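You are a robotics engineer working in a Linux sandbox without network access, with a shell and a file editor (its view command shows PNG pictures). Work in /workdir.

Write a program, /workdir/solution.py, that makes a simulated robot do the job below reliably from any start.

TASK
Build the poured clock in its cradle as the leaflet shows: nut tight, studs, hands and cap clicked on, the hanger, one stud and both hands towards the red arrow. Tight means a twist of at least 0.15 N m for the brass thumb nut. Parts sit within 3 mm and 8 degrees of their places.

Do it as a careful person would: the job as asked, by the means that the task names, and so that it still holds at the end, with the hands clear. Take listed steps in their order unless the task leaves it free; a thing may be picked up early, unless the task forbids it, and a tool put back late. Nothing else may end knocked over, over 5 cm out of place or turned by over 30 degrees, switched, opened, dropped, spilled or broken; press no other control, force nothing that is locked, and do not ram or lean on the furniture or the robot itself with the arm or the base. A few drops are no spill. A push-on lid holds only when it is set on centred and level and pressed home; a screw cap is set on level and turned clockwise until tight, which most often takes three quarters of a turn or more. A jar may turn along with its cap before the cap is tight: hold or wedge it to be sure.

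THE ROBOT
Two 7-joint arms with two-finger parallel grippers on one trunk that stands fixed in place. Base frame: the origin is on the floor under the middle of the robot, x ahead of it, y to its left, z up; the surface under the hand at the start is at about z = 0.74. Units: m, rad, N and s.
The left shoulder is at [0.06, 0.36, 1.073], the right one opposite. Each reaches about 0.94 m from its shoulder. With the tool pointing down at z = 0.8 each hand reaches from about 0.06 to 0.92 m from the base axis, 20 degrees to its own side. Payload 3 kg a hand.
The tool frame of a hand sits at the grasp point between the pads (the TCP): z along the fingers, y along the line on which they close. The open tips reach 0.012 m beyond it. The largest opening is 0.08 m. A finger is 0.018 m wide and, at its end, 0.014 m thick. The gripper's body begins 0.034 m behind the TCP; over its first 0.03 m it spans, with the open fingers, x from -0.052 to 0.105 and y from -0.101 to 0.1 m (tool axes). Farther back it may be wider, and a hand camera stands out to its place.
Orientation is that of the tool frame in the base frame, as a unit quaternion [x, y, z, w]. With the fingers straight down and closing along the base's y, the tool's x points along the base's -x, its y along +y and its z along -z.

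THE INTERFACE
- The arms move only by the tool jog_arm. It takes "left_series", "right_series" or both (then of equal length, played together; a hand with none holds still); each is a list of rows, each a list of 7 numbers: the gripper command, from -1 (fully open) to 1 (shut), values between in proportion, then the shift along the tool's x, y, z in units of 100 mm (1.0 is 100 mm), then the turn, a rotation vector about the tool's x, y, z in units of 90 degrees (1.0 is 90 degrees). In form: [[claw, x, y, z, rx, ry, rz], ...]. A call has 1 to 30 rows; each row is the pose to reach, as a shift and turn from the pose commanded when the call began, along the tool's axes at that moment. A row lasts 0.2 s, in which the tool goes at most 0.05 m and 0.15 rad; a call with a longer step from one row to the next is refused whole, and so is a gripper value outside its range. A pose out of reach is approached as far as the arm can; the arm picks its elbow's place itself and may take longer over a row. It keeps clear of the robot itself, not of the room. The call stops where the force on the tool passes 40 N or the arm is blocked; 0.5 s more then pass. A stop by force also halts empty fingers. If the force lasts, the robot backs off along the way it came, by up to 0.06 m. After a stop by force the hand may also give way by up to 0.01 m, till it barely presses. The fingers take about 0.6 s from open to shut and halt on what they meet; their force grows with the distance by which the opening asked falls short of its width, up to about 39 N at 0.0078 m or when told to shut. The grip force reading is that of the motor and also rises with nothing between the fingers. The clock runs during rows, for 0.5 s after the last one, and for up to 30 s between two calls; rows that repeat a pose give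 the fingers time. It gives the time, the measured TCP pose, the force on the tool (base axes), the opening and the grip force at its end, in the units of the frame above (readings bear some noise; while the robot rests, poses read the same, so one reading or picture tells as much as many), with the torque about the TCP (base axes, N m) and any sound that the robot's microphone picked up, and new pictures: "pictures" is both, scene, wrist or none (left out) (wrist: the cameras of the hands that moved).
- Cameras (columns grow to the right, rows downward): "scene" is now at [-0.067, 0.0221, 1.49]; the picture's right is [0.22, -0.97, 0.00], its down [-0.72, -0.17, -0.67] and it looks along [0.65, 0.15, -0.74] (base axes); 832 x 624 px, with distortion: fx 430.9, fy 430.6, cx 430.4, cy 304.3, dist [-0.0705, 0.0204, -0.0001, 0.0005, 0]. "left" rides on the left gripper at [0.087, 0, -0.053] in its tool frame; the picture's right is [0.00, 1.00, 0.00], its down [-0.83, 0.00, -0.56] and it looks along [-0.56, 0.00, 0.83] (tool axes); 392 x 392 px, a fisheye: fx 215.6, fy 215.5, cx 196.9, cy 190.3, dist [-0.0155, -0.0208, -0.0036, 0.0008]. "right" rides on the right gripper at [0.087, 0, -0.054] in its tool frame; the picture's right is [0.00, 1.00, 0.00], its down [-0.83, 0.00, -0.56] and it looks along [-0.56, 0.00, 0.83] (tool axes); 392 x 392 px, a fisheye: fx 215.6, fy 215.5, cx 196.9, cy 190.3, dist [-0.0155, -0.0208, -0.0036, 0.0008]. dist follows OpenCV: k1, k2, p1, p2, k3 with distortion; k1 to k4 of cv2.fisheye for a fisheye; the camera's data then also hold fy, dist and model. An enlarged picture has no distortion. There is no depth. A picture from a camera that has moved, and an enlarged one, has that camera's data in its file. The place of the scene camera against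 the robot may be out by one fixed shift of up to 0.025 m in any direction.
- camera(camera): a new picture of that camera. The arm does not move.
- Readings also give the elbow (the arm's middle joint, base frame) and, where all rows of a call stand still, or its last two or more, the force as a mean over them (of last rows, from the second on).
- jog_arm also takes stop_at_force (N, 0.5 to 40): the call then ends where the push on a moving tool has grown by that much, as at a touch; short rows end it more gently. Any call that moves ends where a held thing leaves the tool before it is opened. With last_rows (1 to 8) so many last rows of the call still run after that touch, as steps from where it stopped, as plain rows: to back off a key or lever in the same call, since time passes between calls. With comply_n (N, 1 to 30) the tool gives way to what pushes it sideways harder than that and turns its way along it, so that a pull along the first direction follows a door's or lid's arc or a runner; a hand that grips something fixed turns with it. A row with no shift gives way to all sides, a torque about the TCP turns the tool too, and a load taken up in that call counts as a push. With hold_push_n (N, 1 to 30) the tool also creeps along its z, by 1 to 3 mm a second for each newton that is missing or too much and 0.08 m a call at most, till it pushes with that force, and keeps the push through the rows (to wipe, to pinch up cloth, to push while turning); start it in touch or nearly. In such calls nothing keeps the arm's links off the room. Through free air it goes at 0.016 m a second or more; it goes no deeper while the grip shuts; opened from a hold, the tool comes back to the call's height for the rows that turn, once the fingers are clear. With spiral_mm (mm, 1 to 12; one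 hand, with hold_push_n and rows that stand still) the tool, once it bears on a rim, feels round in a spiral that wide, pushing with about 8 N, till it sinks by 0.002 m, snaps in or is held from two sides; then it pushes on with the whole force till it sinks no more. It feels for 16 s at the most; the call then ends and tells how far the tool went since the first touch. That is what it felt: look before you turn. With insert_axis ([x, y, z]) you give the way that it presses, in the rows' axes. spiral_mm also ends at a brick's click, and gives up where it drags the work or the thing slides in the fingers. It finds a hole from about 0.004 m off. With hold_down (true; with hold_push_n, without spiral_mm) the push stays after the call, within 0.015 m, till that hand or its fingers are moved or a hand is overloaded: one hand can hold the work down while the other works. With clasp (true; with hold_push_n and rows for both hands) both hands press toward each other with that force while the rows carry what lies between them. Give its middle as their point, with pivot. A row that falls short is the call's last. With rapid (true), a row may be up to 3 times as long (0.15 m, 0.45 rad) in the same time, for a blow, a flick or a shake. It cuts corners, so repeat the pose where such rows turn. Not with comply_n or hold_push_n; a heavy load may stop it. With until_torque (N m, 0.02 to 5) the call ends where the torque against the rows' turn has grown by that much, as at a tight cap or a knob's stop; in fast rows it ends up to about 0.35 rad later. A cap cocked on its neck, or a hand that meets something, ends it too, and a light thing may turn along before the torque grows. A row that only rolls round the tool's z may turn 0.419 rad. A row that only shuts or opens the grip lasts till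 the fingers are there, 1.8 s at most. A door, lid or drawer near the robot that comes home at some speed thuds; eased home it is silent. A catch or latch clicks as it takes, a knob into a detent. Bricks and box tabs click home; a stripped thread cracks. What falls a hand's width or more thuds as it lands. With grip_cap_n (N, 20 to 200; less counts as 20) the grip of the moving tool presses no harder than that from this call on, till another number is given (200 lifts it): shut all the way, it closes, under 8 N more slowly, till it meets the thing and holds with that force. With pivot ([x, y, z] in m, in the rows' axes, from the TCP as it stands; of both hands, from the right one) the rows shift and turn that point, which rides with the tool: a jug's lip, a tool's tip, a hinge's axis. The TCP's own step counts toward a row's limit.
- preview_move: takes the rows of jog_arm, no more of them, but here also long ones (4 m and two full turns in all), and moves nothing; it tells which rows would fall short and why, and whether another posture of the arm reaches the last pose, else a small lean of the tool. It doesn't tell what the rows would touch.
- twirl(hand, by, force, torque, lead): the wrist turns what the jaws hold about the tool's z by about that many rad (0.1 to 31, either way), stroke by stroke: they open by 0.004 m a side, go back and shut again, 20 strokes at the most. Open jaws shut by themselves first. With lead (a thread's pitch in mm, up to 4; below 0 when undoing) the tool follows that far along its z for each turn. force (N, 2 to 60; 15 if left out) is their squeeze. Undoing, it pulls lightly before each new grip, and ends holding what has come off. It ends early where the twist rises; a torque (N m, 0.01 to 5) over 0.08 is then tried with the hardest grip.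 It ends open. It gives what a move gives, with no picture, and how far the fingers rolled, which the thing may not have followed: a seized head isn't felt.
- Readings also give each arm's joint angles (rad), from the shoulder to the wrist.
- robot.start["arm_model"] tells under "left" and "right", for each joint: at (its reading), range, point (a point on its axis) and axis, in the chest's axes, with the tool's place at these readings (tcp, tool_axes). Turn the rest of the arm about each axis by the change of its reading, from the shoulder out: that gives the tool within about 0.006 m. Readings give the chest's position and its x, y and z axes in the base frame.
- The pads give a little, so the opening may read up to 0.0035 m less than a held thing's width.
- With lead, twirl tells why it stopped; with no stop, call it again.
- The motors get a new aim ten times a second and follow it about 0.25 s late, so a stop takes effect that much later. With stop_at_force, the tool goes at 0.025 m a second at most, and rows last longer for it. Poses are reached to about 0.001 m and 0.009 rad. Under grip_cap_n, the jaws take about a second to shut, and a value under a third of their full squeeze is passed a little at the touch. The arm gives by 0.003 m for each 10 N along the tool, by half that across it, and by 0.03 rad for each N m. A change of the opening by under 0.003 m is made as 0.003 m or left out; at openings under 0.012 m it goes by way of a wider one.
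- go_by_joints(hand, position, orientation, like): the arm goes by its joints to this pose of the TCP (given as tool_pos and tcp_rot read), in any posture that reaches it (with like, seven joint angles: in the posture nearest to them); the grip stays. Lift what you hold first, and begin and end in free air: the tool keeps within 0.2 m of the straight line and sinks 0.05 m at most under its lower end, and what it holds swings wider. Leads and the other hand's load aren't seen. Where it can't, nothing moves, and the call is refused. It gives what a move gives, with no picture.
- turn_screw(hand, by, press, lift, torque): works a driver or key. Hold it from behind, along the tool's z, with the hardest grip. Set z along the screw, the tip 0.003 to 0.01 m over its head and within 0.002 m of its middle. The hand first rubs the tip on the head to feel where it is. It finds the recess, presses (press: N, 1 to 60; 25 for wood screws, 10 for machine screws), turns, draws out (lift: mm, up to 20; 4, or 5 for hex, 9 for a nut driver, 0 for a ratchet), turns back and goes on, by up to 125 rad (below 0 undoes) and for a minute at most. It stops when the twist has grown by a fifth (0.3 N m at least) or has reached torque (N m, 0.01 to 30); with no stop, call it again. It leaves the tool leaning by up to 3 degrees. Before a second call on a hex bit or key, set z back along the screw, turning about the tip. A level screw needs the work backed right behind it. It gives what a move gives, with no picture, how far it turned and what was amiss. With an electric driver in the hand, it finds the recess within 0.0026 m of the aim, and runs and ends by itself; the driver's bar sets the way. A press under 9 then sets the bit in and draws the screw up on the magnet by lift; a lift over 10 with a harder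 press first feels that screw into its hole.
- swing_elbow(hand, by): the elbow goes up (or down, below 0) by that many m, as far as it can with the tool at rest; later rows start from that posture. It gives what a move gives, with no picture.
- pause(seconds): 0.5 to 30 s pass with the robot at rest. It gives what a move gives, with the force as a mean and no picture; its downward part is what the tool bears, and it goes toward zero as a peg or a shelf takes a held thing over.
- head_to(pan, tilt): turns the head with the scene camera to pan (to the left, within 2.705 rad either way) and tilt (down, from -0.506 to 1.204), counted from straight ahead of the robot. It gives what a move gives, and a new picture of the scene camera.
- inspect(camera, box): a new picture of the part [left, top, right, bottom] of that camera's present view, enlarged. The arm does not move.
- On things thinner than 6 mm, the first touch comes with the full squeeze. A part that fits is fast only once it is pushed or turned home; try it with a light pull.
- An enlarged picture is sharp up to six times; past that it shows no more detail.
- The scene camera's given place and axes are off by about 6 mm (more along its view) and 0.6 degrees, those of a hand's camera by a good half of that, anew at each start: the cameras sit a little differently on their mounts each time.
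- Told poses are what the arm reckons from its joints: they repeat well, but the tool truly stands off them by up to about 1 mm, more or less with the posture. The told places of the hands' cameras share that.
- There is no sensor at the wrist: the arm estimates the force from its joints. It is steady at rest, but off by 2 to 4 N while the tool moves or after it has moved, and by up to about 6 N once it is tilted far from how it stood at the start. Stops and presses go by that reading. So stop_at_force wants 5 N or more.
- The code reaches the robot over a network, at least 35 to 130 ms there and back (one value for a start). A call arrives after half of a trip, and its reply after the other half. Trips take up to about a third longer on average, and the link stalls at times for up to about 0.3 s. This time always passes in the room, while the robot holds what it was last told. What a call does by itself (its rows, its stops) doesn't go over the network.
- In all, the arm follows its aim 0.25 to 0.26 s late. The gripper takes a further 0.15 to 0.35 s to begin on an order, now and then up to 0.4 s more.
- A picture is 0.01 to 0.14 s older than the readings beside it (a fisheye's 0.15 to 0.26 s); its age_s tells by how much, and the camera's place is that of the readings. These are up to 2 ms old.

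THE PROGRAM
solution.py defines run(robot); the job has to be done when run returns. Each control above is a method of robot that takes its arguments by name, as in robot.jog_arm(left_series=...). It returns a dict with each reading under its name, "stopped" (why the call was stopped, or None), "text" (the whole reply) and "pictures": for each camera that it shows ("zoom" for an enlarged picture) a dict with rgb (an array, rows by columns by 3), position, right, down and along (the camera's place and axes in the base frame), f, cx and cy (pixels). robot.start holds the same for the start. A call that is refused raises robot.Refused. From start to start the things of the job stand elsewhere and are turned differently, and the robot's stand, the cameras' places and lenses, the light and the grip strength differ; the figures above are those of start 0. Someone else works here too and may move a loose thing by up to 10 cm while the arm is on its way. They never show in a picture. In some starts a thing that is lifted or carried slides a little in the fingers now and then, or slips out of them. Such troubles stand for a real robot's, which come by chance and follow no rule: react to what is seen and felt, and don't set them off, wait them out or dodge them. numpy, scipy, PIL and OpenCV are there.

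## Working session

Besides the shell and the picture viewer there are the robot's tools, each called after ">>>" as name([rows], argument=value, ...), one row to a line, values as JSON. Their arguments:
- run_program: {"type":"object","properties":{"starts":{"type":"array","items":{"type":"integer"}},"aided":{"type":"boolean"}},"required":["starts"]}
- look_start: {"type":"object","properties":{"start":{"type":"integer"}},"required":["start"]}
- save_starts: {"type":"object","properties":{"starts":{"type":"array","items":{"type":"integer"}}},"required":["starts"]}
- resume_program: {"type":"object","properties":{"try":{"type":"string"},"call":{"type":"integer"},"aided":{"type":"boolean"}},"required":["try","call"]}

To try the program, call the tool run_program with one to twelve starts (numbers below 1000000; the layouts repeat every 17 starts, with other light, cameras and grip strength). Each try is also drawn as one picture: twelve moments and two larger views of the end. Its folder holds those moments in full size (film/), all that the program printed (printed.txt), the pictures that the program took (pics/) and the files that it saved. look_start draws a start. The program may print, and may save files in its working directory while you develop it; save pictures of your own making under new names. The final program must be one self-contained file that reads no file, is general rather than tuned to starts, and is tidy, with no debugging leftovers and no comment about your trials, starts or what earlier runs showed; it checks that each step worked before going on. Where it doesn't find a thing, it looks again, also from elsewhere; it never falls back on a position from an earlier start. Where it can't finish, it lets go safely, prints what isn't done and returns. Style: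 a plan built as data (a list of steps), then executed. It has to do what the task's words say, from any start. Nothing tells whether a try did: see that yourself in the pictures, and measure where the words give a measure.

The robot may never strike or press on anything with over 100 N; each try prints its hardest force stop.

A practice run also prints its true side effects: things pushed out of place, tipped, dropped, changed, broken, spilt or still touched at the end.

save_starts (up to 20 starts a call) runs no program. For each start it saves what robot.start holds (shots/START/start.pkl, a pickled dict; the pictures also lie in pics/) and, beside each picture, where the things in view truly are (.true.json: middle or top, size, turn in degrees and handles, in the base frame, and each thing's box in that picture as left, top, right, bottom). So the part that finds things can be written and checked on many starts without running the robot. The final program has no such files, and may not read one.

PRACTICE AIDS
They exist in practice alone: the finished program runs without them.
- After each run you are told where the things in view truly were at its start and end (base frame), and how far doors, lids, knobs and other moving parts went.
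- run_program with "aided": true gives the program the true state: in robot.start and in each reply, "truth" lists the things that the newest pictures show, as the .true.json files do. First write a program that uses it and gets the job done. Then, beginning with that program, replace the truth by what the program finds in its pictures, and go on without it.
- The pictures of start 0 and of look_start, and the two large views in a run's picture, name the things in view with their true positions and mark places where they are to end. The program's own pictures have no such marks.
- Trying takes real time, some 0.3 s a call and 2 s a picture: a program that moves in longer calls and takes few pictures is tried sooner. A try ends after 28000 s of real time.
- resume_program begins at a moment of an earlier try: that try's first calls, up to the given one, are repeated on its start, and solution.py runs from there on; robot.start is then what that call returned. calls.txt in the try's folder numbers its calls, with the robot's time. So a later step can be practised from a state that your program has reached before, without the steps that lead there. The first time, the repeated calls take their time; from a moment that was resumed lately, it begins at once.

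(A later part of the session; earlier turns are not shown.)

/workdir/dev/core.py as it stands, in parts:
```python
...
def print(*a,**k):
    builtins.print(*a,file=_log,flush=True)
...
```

View /tmp/m.png

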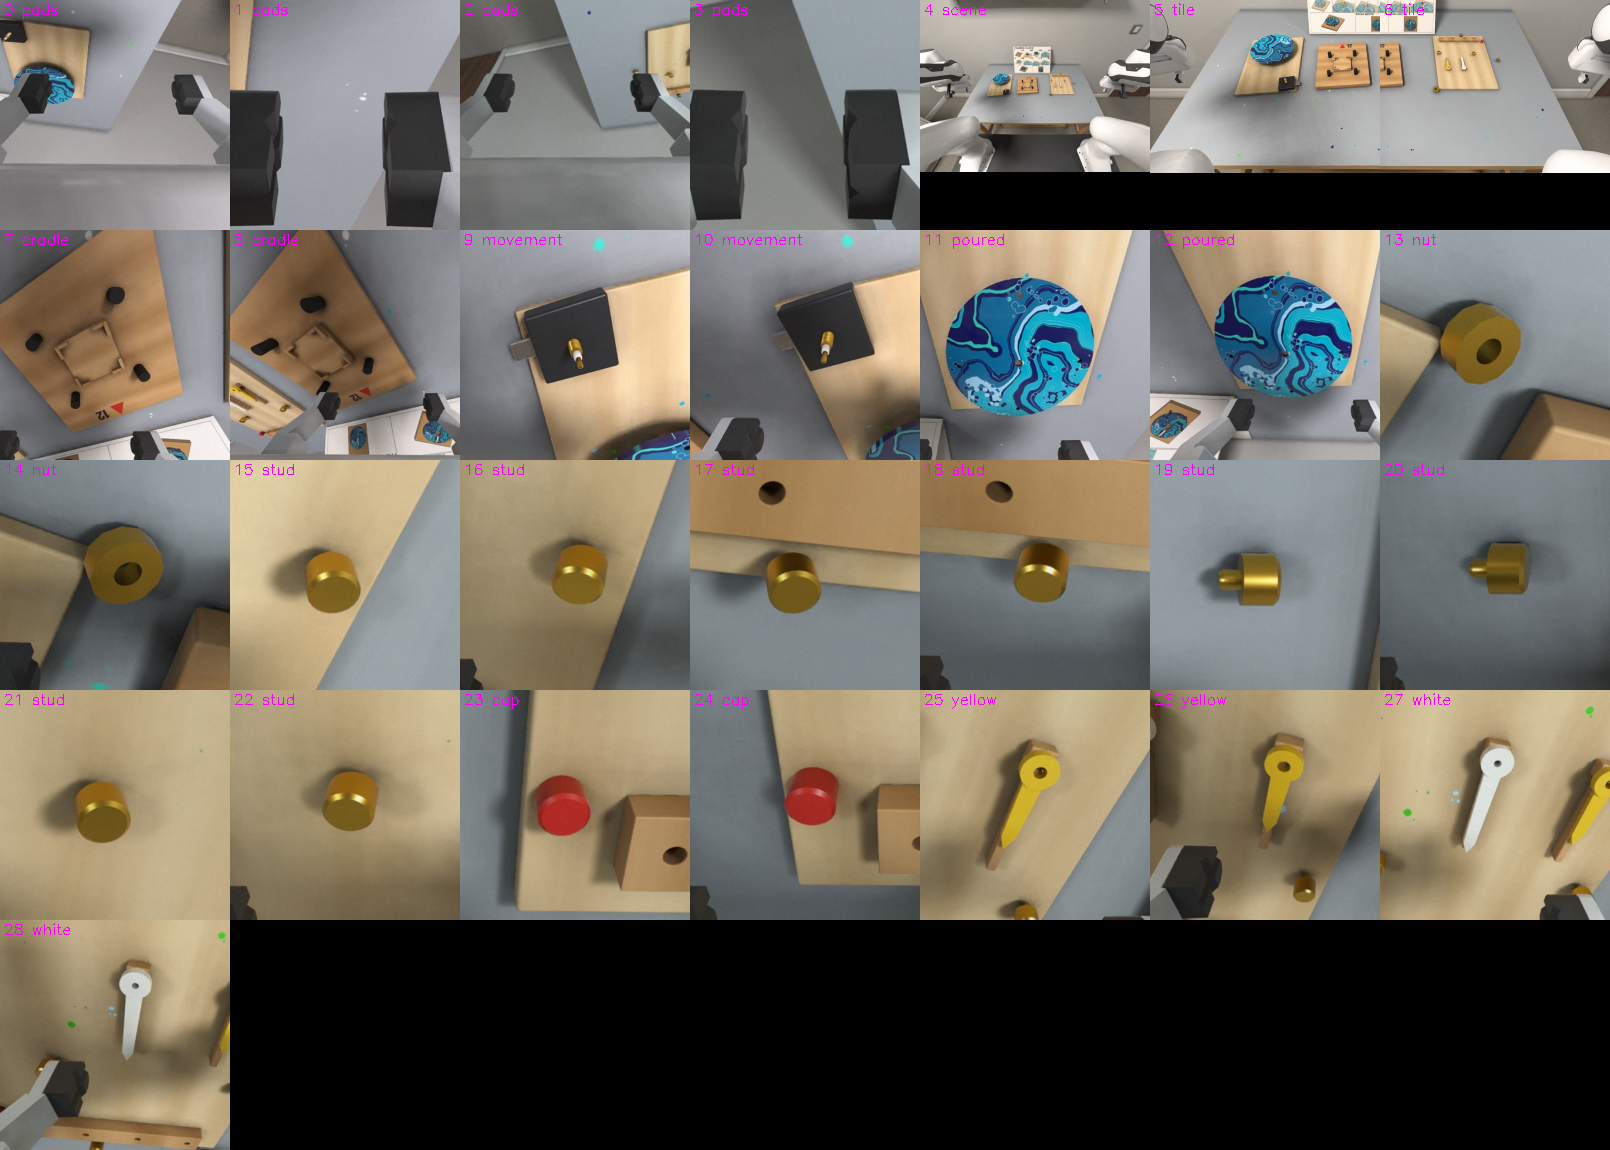

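```bash
cd /workdir; ls; ls src dev runs; cat src/a_base.py src/d_arm.py
```

```text
dev
pics
runs
shots
solution.py
src
start0
dev:
core.py
e1.py
e10.py
e11.py
e12.py
e13.py
e2.py
e3.py
e4.py
e5.py
e6.py
e7.py
e8.py
e9.py
face_ok.py
hook0.py
kin.py
lg
lib0.py
mont.py

runs:
002_start0
003_start0
004_start0
005_start12
006_start5
007_start5
008_start4
009_start4
010_start4
011_start4
012_start4
013_start4
014_start4
015_start4
016_start4
017_start4
018_start4
019_start4
020_start4
021_start4
022_start4
023_start4
024_start0
024_start11
025_start0
025_start11

src:
a_base.py
d_arm.py
"""Builds the poured clock in its cradle, in the order of the leaflet.

The head camera finds the things roughly, the hand cameras measure them, and a small planner picks
the arm and the grasp for each part. Lengths are in m; the sizes of the parts are written in mm.
"""
from collections import namedtuple
from itertools import product

import cv2
import numpy as np
from scipy.optimize import least_squares
from scipy.spatial.transform import Rotation

MM = 0.001
DEG = np.pi / 180
UP = np.array([0.0, 0.0, 1.0])
DOWN = np.diag([-1.0, 1.0, -1.0])  # a tool that points down, its camera towards the robot
norm = np.linalg.norm


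class Trouble(Exception):
    """A step did not go as it should and has to be tried again."""


# ---------------------------------------------------------------- geometry

def turn(x=0.0, y=0.0, z=0.0):
    """The matrix of a rotation vector."""
    return cv2.Rodrigues(np.array([x, y, z], float))[0]


def rotvec(rot):
    return Rotation.from_matrix(rot).as_rotvec()


def level(angle):
    """The level unit vector at this angle."""
    return np.array([np.cos(angle), np.sin(angle), 0.0])


def bearing(vector):
    return np.arctan2(vector[1], vector[0])


def wrap(angle, period=2 * np.pi):
    return (angle + period / 2) % period - period / 2


def attitude(heading, lean=0.0):
    """A tool whose camera looks along the heading and whose fingers lean that way."""
    return turn(z=heading) @ turn(y=-lean) @ DOWN


class Pose:
    """A place and an orientation. Calling it maps points from its frame to the outer one."""

    def __init__(self, at=(0, 0, 0), rot=np.eye(3)):
        self.at, self.rot = np.array(at, float), np.array(rot, float)

    def __call__(self, points):
        return np.asarray(points) @ self.rot.T + self.at

    def __matmul__(self, other):
        return Pose(self(other.at), self.rot @ other.rot)

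    def __add__(self, shift):
        return Pose(self.at + shift, self.rot)

    @property
    def inverse(self):
        return Pose(-self.at @ self.rot, self.rot.T)

    @property
    def yaw(self):
        return bearing(self.rot[:, 0])

    @property
    def tilt(self):
        return np.arccos(np.clip(self.rot[2, 2], -1, 1))


def flat(at, yaw=0.0):
    return Pose(at, turn(z=yaw))


def drum(radius, *heights, at=(0, 0), count=40):
    """Rings round an upright axis, from sizes in mm."""
    return MM * np.array([radius * level(angle) + [*at, height] for height in heights
                          for angle in np.arange(count) * 2 * np.pi / count])


def block(xs, ys, zs):
    """All points of a grid, from sizes in mm."""
    return MM * np.array(list(product(xs, ys, zs)), float)


# ---------------------------------------------------------------- the arms

TIP = 12.3 * MM  # how far the fingers reach beyond the TCP
WIDEST = 0.08
FULL_STRETCH = 0.715  # from the shoulder to the wrist


def hand_points(opening, margin):
    """Points all over a hand with this opening, grown by the margin at the fingers (tool frame)."""
    half, grown = opening / 2 / MM, margin / MM
    fingers = [block(np.linspace(-9 - grown, 9 + grown, 7), side * (half + np.linspace(0, thick + grown, 5)), [z])
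               for side in (-1, 1) for z, thick in ((TIP / MM, 14), (3, 15), (-6, 17), (-20, 25))]
    body = [block([-32, 0, 32], np.linspace(-102, 102, 13), [-39, -90]),
            block([-54], [-45, -15, 15, 45], [-46, -90]), block([60, 80, 101], [-35, 0, 35], [-50, -90]),
            drum(75, -140, -200, -260, count=10)]
    return np.vstack(fingers + body)


class Chain:
    """The joints of one arm, to tell which poses it reaches."""

    def __init__(self, model, chest):
        self.rest = np.array(model["at"])
        self.low, self.high = np.array(model["range"]).T
        self.axes = np.array(model["axis"]) @ chest.rot.T
        self.points = chest(model["point"])
        self.tool = chest @ Pose(model["tcp"], np.array(model["tool_axes"]).T)

    def forward(self, joints):
        moved, points, axes = Pose(), [], []
        for point, axis, angle in zip(self.points, self.axes, joints - self.rest):
            points.append(moved(point))
            axes.append(moved.rot @ axis)
            rot = turn(*axis * angle)
            moved = moved @ Pose(point - rot @ point, rot)
        tool = moved @ self.tool
        return tool, np.hstack([np.cross(axes, tool.at - points), axes]).T

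    def solve(self, pose, joints, rounds):
        """Joint angles for a pose, starting from the given ones, and by how much they miss it."""
        for _ in range(rounds):
            tool, jacobian = self.forward(joints)
            error = np.r_[pose.at - tool.at, rotvec(pose.rot @ tool.rot.T)]
            inverse = jacobian.T @ np.linalg.inv(jacobian @ jacobian.T + 1e-4 * np.eye(6))
            ease = np.maximum(0, self.low + 0.3 - joints) - np.maximum(0, joints - self.high + 0.3)
            step = inverse @ error + 0.3 * (ease - inverse @ jacobian @ ease)
            joints = np.clip(joints + step * min(1, 0.4 / (abs(step).max() + 1e-9)), self.low, self.high)
        return joints, norm(error[:3]) + 0.1 * norm(error[3:])


class Arm:
    """One arm with its gripper. It keeps track of the commanded pose, from which rows are counted."""

    def __init__(self, rig, side):
        self.rig, self.side = rig, side
        start = rig.robot.start
        self.chain = Chain(start["arm_model"][side], Pose(start["chest position"], np.array(start["chest axes"]).T))
        self.shoulder = self.chain.points[0]
        rest = self.chain.tool
        self.middle_twist = (bearing(-rest.rot[:, 0]) - bearing(rest.at - self.shoulder) + self.chain.axes[6, 2]
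                             * ((self.chain.low[6] + self.chain.high[6]) / 2 - self.chain.rest[6]))
        outward = np.sign(self.shoulder[1])
        self.parking = Pose([0.34, outward * 0.5, rig.table + 0.27], attitude(outward * 15 * DEG))
        self.opening = self.reading("grip_width")
        self.take_measured()

    def reading(self, name):
        return self.rig.readings[f"{self.side}_{name}"]

    @property
    def pose(self):
        return Pose(self.reading("tool_pos"), Rotation.from_quat(self.reading("tcp_rot")).as_matrix())

    @property
    def force(self):
        return np.array(self.reading("ft_force"))

    def take_measured(self):
        self.aim, self.doubt, self.samples = self.pose, np.inf, 0

    def polar(self, pose):
        """A pose as distance, azimuth, height, twist and swing about this shoulder."""
        offset = pose.at - self.shoulder
        rot = turn(z=-bearing(offset)) @ pose.rot @ DOWN
        swing = np.cross(UP, rot[:, 2])
        swing *= np.arctan2(norm(swing), rot[2, 2]) / max(norm(swing), 1e-9)
        twist = self.middle_twist + wrap(bearing(turn(*-swing) @ rot[:, 0]) - self.middle_twist)
        return np.array([norm(offset[:2]), bearing(offset), offset[2], twist, *swing[:2]])

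    def arc(self, start, end, count, pull_in=0.0):
        """Poses from one to the other that stay within the range of the wrist."""
        first, last = self.polar(start), self.polar(end)
        poses = []
        for share in np.linspace(0, 1, count + 1)[1:]:
            distance, azimuth, height, twist, *swing = first + (last - first) * share
            place = self.shoulder + (distance - pull_in * np.sin(np.pi * share)) * level(azimuth) + height * UP
            poses.append(Pose(place, turn(z=azimuth) @ turn(*swing) @ attitude(twist)))
        return poses

    def stretch(self, pose):
        x, y, z = pose.inverse(self.shoulder)
        return np.hypot(np.hypot(x, y) - 0.088, z + 0.207)

    def strain(self, pose):
        """How awkward a pose is for this arm: near 0 when easy, infinite when out of reach."""
        stretch, twist = self.stretch(pose), abs(self.polar(pose)[3] - self.middle_twist)
        if stretch > FULL_STRETCH or twist > 158 * DEG:
            return np.inf
        return (max(0, stretch - 0.68) / 0.025) ** 2 + (max(0, twist - 110 * DEG) / (45 * DEG)) ** 2

    def reaches(self, pose):
        if np.isinf(self.strain(pose)):
            return False
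        joints = self.chain.rest
        for between in self.arc(self.chain.tool, pose, 5):
            joints, _ = self.chain.solve(between, joints, 3)
        joints, miss = self.chain.solve(pose, joints, 12)
        return miss < 2 * MM and min((joints - self.chain.low).min(), (self.chain.high - joints).min()) > 0.12

    def follow(self, poses, openings=None, touching=False, **options):
        """Goes through the poses, a row for each, and returns the last reply."""
        rows = list(zip(poses, openings or [self.opening] * len(poses)))
        travelled = norm(poses[-1].at - self.aim.at)
        while rows:
            count = 15 if len(rows) > 15 and norm(np.ptp([self.polar(pose)[3] for pose, _ in rows[:30]])) > 2.5 else 30
            batch, rows = rows[:count], rows[count:]
            series = []
            for pose, opening in batch:
                step = self.aim.inverse @ pose
                series.append([float(np.clip(1 - 2 * opening / WIDEST, -1, 1)), *(10 * step.at).tolist(),
                               *(rotvec(step.rot) / (90 * DEG)).tolist()])
            reply = self.rig.call("jog_arm", **{f"{self.side}_series": series}, **options)
            self.aim, self.opening = batch[-1]
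            if reply["stopped"]:
                self.take_measured()
                if not touching:
                    raise Trouble(f"the {self.side} arm was stopped: {reply['stopped']}")
                return reply
        if not touching:
            self.settle(travelled)
        return reply

    def settle(self, travelled):
        """In free air the measured pose scatters about the commanded one, so it corrects the account."""
        measured = self.pose
        miss, twist = measured.at - self.aim.at, rotvec(measured.rot @ self.aim.rot.T)
        if np.isfinite(self.doubt) and (norm(miss) > 6 * MM or norm(twist) > 2 * DEG):
            self.take_measured()
            raise Trouble(f"the {self.side} arm fell short")
        self.samples = min(self.samples + 1, 6)
        self.doubt = min(self.doubt, 1.0) + (0.003 * travelled) ** 2
        gain = self.doubt / (self.doubt + (0.45 * MM) ** 2)
        self.doubt *= 1 - gain
        self.aim = Pose(self.aim.at + gain * miss, turn(*twist / self.samples) @ self.aim.rot)

    def line(self, start, end, step):
        swing = rotvec(end.rot @ start.rot.T)
        count = int(max(norm(end.at - start.at) / step, norm(swing) / min(0.12, 5 * step))) + 1
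        return [Pose(start.at + (end.at - start.at) * share, turn(*swing * share) @ start.rot)
                for share in np.linspace(0, 1, count + 1)[1:]]

    def move(self, pose, opening=None, step=0.03, rest=1, **options):
        """Goes straight to a pose and stays there for some rows."""
        self.opening = self.opening if opening is None else opening
        return self.follow(self.line(self.aim, pose, step) + [pose] * rest, **options)

    def grip(self, opening, **options):
        """Sets the opening and returns the width that the fingers came to."""
        self.move(self.aim, opening, rest=0, **options)
        return self.reading("grip_width")
```

```bash
cd /workdir; cat dev/hook0.py dev/mont.py dev/lg; cat dev/face_ok.py
```

```text
# ---- dev only
import pickle, builtins, time, traceback
np.set_printoptions(precision=4, suppress=True, linewidth=200)
_log=open('log.txt','w')
def log(*a): builtins.print(*a,file=_log,flush=True)
PICS=[]
def truth(r,name): return [t for t in r['truth'] if name in t['name']]
class Rig:
    def __init__(s,robot):
        s.robot,s.readings,s.table=robot,robot.start,0.74
        s.arms=[Arm(s,'left'),Arm(s,'right')]
    def call(s,name,**k):
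        r=getattr(s.robot,name)(**k)
        if 'left_tool_pos' in r: s.readings=r
        return r
    def zoom(s,cam,box,tag):
        r=s.call('inspect',camera=cam,box=[int(round(v)) for v in box]); p=r['pictures']['zoom']
        p.update(tag=tag,cam=cam,truth=r.get('truth'))
        if cam!='scene': p['w']=s.readings[cam+'_grip_width']
        PICS.append(p); return p
    def look(s,arm,P,radius,tag):
        q=arm.pose.inverse(P)-np.array([0.087,0,-0.053])
        c=np.array([q[1],q@[-0.8262,0,-0.5633],q@[-0.5633,0,0.8262]])
        r=np.hypot(c[0],c[1]); t=np.arctan2(r,c[2])
        uv=np.array([196,192])+215.6*t*(1-0.0155*t*t-0.0208*t**4)*c[:2]/max(r,1e-9); w=min(190,max(33,215.6*np.arctan(radius/np.linalg.norm(c))))
        uv=np.clip(uv,w,392-w)
        return s.zoom(arm.side,[*(uv-w),*(uv+w)],tag)
def go(arm,pose,opening=None):
    if opening is not None: arm.opening=opening
    a,b=arm.aim,pose
    way=[]
    if norm((a.at-b.at)[:2])>0.08:
        a2=Pose([*a.at[:2],max(a.at[2],0.87)],a.rot); b2=Pose([*b.at[:2],max(b.at[2],0.87)],b.rot)
        d=abs(arm.polar(a2)-arm.polar(b2)); n=int(max(np.hypot(d[0],d[2])/0.035+d[1]*0.85/0.04,(d[1]+d[3]+np.hypot(d[4],d[5]))/0.13))+1
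        way=arm.line(a,a2,0.04)+arm.arc(a2,b2,n)+arm.line(b2,b,0.04)
    else: way=arm.line(a,b,0.04)
    try: arm.follow(way+[pose]*2)
    except Trouble as e: log('TROUBLE',e,arm.pose.at,pose.at,arm.stretch(pose),arm.reading('joint angles'))
    log(arm.side,pose.at,((arm.pose.at-pose.at)*1000).round(1),round(arm.stretch(pose),3),arm.reading('joint angles'))
def stations(arm,P,heights):
    az=bearing(P-arm.shoulder); out=[]
    for h,side in zip(heights,(-0.025,0.025)):
        for back in np.arange(0,0.2,0.01):
            p=Pose(P+h*UP-back*level(az)+side*level(az+np.pi/2),attitude(az,min(20*DEG,back*4)))
            if arm.stretch(p)<0.705: break
        out.append(p)
    return out
def run(robot):
    rig=Rig(robot); L,R=rig.arms
    try:
        for A in (L,R):
            go(A,A.parking,0.08); rig.zoom(A.side,[96,165,296,365],'pads'); A.grip(0.02); A.move(A.aim); rig.zoom(A.side,[156,220,236,300],'pads'); A.grip(0.08)
        r=rig.call('head_to',pan=0.0,tilt=0.80); c=r['pictures']['scene']; c.update(tag='scene',cam='scene',truth=r['truth']); PICS.append(c)
        def uv(P):
            q=np.array([c['right'],c['down'],c['along']])@(np.array(P)-c['position']); r2=(q[0]**2+q[1]**2)/q[2]**2
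            return np.array([c['cx'],c['cy']])+c['f']*q[:2]/q[2]*(1+c['dist'][0]*r2+c['dist'][1]*r2*r2)
        for y0,y1 in ((0.68,-0.02),(0.08,-0.62)):
            p=np.array([uv([x,y,0.74]) for x in (0.28,1.0) for y in (y0,y1)]); rig.zoom('scene',[*p.min(0),*p.max(0)],'tile')
        T={(t['name'],tuple(t['centre'])):t for p in PICS[-3:] for t in p['truth']}; T=list(T.values()); c['all']=T
        for name,A,rad,hs in (('cradle',L,0.12,(0.13,0.09)),('movement',L,0.07,(0.11,0.08)),('poured',L,0.11,(0.13,0.09)),('nut',R,0.032,(0.075,0.045)),('stud',R,0.027,(0.075,0.045)),('cap',R,0.027,(0.075,0.045)),('yellow',R,0.045,(0.075,0.045)),('white',R,0.055,(0.075,0.045))):
            if name=='nut': go(L,L.parking)
            for t in [t for t in T if name in t['name']]:
                P=np.array(t['centre'])
                for p in stations(A,P,hs):
                    go(A,p); rig.look(A,P,rad,name)['thing']=t
    except Exception: log(traceback.format_exc())
    finally:
        pickle.dump(PICS,open('pics.pkl','wb')); pickle.dump(dict(robot.start),open('start.pkl','wb'))
import sys, pickle, numpy as np, cv2
def mont(ims, out, cols=3, size=500, tags=None):
    rows=(len(ims)+cols-1)//cols
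    W=np.zeros((rows*size,cols*size,3),np.uint8)
    for i,im in enumerate(ims):
        k=size/max(im.shape[:2]); s=cv2.resize(im,None,fx=k,fy=k,interpolation=cv2.INTER_AREA if k<1 else cv2.INTER_CUBIC)[:size,:size]
        s=np.ascontiguousarray(s)
        if tags: cv2.putText(s,str(tags[i]),(3,14),0,0.5,(255,0,255),1)
        W[i//cols*size:i//cols*size+s.shape[0],i%cols*size:i%cols*size+s.shape[1]]=s
    cv2.imwrite(out,W[...,::-1])
if __name__=='__main__':
    P=pickle.load(open(sys.argv[1],'rb')); idx=eval(sys.argv[2]); 
    mont([P[i]['rgb'] for i in idx],'/tmp/m.png',int(sys.argv[3]),int(sys.argv[4]),[f"{i} {P[i].get('tag')}" for i in idx])
#!/bin/bash
d=${1:-$(ls -d /workdir/runs/* | tail -1)}
cat $d/log.txt | tr -s ' ' | sed -e 's/stops so far: [0-9]*, the hardest at [0-9]* N//' -e 's/the force on the tool changed by as much as was asked[^)]*)*/touch/' -e "s/'size': [^]]*], //g" | cut -c1-${W:-330}
def vec(a): return np.array([np.cos(a),np.sin(a),0])
def att(phi,slope): return [phi+np.pi/2,0,-(np.pi/2-slope)]
def tcp(contact,phi,slope,w,depth):
    u=vec(phi); z=u*np.cos(slope)-UP*np.sin(slope); y=u*np.sin(slope)+UP*np.cos(slope)
    return contact+y*w/2+z*(depth-0.012)
def run(robot):
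    b=Bot(robot); L,R=b.left,b.right; s=robot.start
    fc=np.array([0.676,0.331,0.782]); nest=np.array([0.7095,0.040,0]); hc=rad(194); hf=rad(-97)
    def show(c,tag,r=0.045):
        p=b.look('left',c,r,tag); T=[t for t in p['truth'] if 'poured' in t['name']]; print([(t['centre'],t['tilt'],t['yaw']) for t in T]); return T[0]
    try:
        phi=rad(-70); u=vec(phi)
        L.go(L.p-0.035*vec(rad(-60)),step=0.01)
        rim=np.array([fc[0],fc[1],0.779])-0.075*u
        P=tcp(rim-[0,0,0.003],phi,rad(39),0.08,0.018)
        L.go(P-0.04*u,att(phi,rad(39)),step=0.01); L.go(P,step=0.004,stop_at_force=6); show(rim,'under')
        piv=rim+0.13*u; way=[]
        for t in np.linspace(0,1,13):
            a=rad(8)*t; sl=rad(39+2*t); w=0.08+(0.021-0.08)*t
            c=piv+0.13*(-u*np.cos(a)+UP*np.sin(a))
            way.append((tcp(c,phi,sl,w,0.018),np.array(att(phi,sl)),w))
        L.follow(way); show(L.p,'lever')
        L.go(width=0.0,tag='clamp'); show(L.p,'clamp')
        way=[]
        for t in np.linspace(0,1,13)[1:]:
            a=rad(8+15*t); sl=rad(41-18*t); w=(0.006+0.018*np.sin(sl-a))/np.cos(sl-a)
            c=piv+0.13*(-u*np.cos(a)+UP*np.sin(a))
            way.append((tcp(c,phi,sl,w,0.018),np.array(att(phi,sl)),0.0))
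        for k in range(2):
            L.follow(way[k*6:k*6+6],tag='clamp'); show(L.p,'align')
        L.go(L.p+[0,0,0.06],step=0.01,tag='lift'); L.go(None,att(phi,rad(17)),astep=0.03); show(L.p+0.07*u,'lift',0.1)
        b.call('pause',seconds=5); T=show(L.p+0.07*u,'lift',0.1)
        off=L.measured()[1].T@(np.array(T['centre'])-L.measured()[0]); print('off',off)
        assert L.read('grip_width')>0.003
        b.scene=b.call('camera',camera='scene')['pictures']['scene']
        b.look('scene',fc,0.16,'stand')
        phi2=rad(-76); A=att(phi2,rad(18)); u=vec(phi2)
        L.go(np.array([nest[0],nest[1],0.87])-attitude(*A)@off,A,step=0.02,astep=0.05,tag='carry')
        L.go(np.array([nest[0],nest[1],0.826])-attitude(*A)@off,step=0.01,tag='hover'); b.look('scene',nest+[0,0,0.8],0.14,'hover'); show(nest+[0,0,0.815],'hover',0.03)
        L.go(np.array([nest[0],nest[1],0.811])-attitude(*A)@off,step=0.002,stop_at_force=5,tag='onpin'); b.look('scene',nest+[0,0,0.8],0.14,'onpin')
        p0=L.p.copy(); sl=rad(18); y=u*np.sin(sl)+UP*np.cos(sl); z=u*np.cos(sl)-UP*np.sin(sl); c0=p0-0.003*y-0.006*z
        r0=np.linalg.norm((c0-nest)[:2]); way=[]
        for t in np.linspace(0,1,21)[1:]:
            w=min(0.08,0.008+0.072*t*1.3); sl=rad(18+20*max(0,(t-0.4)/0.6))
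            c=nest-u*(r0+0.004*t); c[2]=c0[2]+(0.782-c0[2])*t
            P=tcp(c,phi2,sl,w,0.018); P[2]=max(P[2],0.752+0.1*np.cos(sl)-0.043*np.sin(sl))
            way.append((P,np.array(att(phi2,sl)),w))
        for k in range(4):
            L.follow(way[k*5:k*5+5],tag='lower'); show(L.p+0.04*u-[0,0,0.02],'lower',0.06)
        L.go(L.p-0.04*u,step=0.005); L.go(L.p+[0,0,0.1]-0.03*u); p=b.look('scene',nest+[0,0,0.8],0.14,'end'); print(truth(p,'poured'),truth(p,'movem'))
    finally: b.save()
```

```bash
cd /workdir/dev; python3 -c "
import pickle
P=pickle.load(open('../runs/025_start11/pics.pkl','rb'))
for i,p in enumerate(P): print(i,p['tag'],p['rgb'].shape,round(p['f'],1),round(p['cx'],1),round(p['cy'],1),p.get('thing',{}).get('centre'),p.get('thing',{}).get('tilt'),p.get('thing',{}).get('yaw'))
print(P[0].keys()); print(P[4].keys())
for t in P[4]['all']: print(t)
"; python3 mont.py ../runs/025_start11/pics.pkl "range(len(P))" 6 300
```

```text
0 pads (392, 392, 3) 271.6 198.1 41.4 None None None
1 pads (392, 392, 3) 908.7 200.1 -126.5 None None None
2 pads (392, 392, 3) 271.6 198.1 41.4 None None None
3 pads (392, 392, 3) 908.7 200.1 -126.5 None None None
4 scene (624, 832, 3) 354.4 430.4 304.3 None None None
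5 tile (627, 832, 3) 924.0 806.8 226.1 None None None
6 tile (627, 832, 3) 927.1 93.4 226.5 None None None
7 cradle (392, 392, 3) 251.8 134.5 263.6 [0.649, 0.102, 0.763] 0 -85.0
8 cradle (392, 392, 3) 187.3 263.6 218.8 [0.649, 0.102, 0.763] 0 -85.0
9 movement (392, 392, 3) 463.1 115.4 257.0 [0.545, 0.289, 0.773] 0 -170.0
10 movement (392, 392, 3) 384.6 280.8 201.7 [0.545, 0.289, 0.773] 0 -170.0
11 poured (392, 392, 3) 286.0 135.8 268.1 [0.709, 0.389, 0.782] 0 -84.0
12 poured (392, 392, 3) 218.1 266.5 220.3 [0.709, 0.389, 0.782] 0 -84.0
13 nut (392, 392, 3) 910.0 34.4 185.3 [0.524, -0.13, 0.749] 25 75.0
14 nut (392, 392, 3) 738.9 351.7 82.5 [0.524, -0.13, 0.749] 25 75.0
15 stud (392, 392, 3) 1086.0 14.7 189.3 [0.71, -0.155, 0.756] 0 13.0
16 stud (392, 392, 3) 890.7 382.9 63.4 [0.71, -0.155, 0.756] 0 13.0
17 stud (392, 392, 3) 1086.0 14.7 192.1 [0.822, -0.264, 0.756] 0 -55.0
18 stud (392, 392, 3) 890.7 394.6 58.1 [0.822, -0.264, 0.756] 0 -55.0
19 stud (392, 392, 3) 1101.2 15.2 194.8 [0.679, -0.396, 0.746] 90 -4.0
20 stud (392, 392, 3) 883.1 381.6 62.0 [0.679, -0.396, 0.746] 90 -4.0
21 stud (392, 392, 3) 1086.0 14.7 186.7 [0.705, -0.298, 0.756] 0 -17.0
22 stud (392, 392, 3) 886.9 386.8 58.9 [0.705, -0.298, 0.756] 0 -17.0
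23 cap (392, 392, 3) 1089.8 19.5 183.9 [0.787, -0.351, 0.753] 0 172.0
24 cap (392, 392, 3) 886.9 386.8 58.9 [0.787, -0.351, 0.753] 0 172.0
25 yellow (392, 392, 3) 636.4 84.7 189.9 [0.64, -0.185, 0.759] 0 -90.0
26 yellow (392, 392, 3) 507.1 317.2 109.0 [0.64, -0.185, 0.759] 0 -90.0
27 white (392, 392, 3) 506.3 101.7 192.3 [0.649, -0.245, 0.759] 0 -90.0
28 white (392, 392, 3) 393.5 302.4 118.8 [0.649, -0.245, 0.759] 0 -90.0
dict_keys(['position', 'right', 'down', 'along', 'f', 'cx', 'cy', 'age_s', 'rgb', 'tag', 'cam', 'truth', 'w'])
dict_keys(['position', 'right', 'down', 'along', 'f', 'cx', 'cy', 'fy', 'dist', 'model', 'age_s', 'rgb', 'tag', 'cam', 'truth', 'all'])
{'name': 'clock cradle', 'centre': [0.649, 0.102, 0.763], 'size': [0.2, 0.23, 0.046], 'yaw': -85.0, 'tilt': 0, 'foot_top_z': [0.74, 0.786]}
{'name': 'black clock movement', 'centre': [0.545, 0.289, 0.773], 'size': [0.056, 0.074, 0.048], 'yaw': -170.0, 'tilt': 0, 'foot_top_z': [0.749, 0.796]}
{'name': 'poured clock face', 'centre': [0.709, 0.389, 0.782], 'size': [0.17, 0.17, 0.006], 'yaw': -84.0, 'tilt': 0, 'foot_top_z': [0.779, 0.785]}
{'name': 'brass thumb nut', 'centre': [0.524, -0.13, 0.749], 'size': [0.023, 0.023, 0.009], 'yaw': 75.0, 'tilt': 25, 'foot_top_z': [0.738, 0.76]}
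{'name': 'brass hour stud', 'centre': [0.71, -0.155, 0.756], 'size': [0.013, 0.013, 0.014], 'yaw': 13.0, 'tilt': 0, 'foot_top_z': [0.749, 0.763]}
{'name': 'brass hour stud', 'centre': [0.822, -0.264, 0.756], 'size': [0.013, 0.013, 0.014], 'yaw': -55.0, 'tilt': 0, 'foot_top_z': [0.749, 0.763]}
{'name': 'brass hour stud', 'centre': [0.679, -0.396, 0.746], 'size': [0.013, 0.013, 0.014], 'yaw': -4.0, 'tilt': 90, 'foot_top_z': [0.738, 0.754]}
{'name': 'brass hour stud', 'centre': [0.705, -0.298, 0.756], 'size': [0.013, 0.013, 0.014], 'yaw': -17.0, 'tilt': 0, 'foot_top_z': [0.749, 0.763]}
{'name': 'short yellow hand', 'centre': [0.64, -0.185, 0.759], 'size': [0.016, 0.052, 0.004], 'yaw': -90.0, 'tilt': 0, 'foot_top_z': [0.757, 0.761]}
{'name': 'long white hand', 'centre': [0.649, -0.245, 0.759], 'size': [0.016, 0.07, 0.004], 'yaw': -90.0, 'tilt': 0, 'foot_top_z': [0.757, 0.761]}
{'name': 'red centre cap', 'centre': [0.787, -0.351, 0.753], 'size': [0.013, 0.013, 0.009], 'yaw': 172.0, 'tilt': 0, 'foot_top_z': [0.749, 0.758]}
{'name': 'clock face board', 'centre': [0.659, 0.384, 0.759], 'size': [0.22, 0.3, 0.039], 'yaw': -84.0, 'tilt': 0, 'foot_top_z': [0.74, 0.779]}
```

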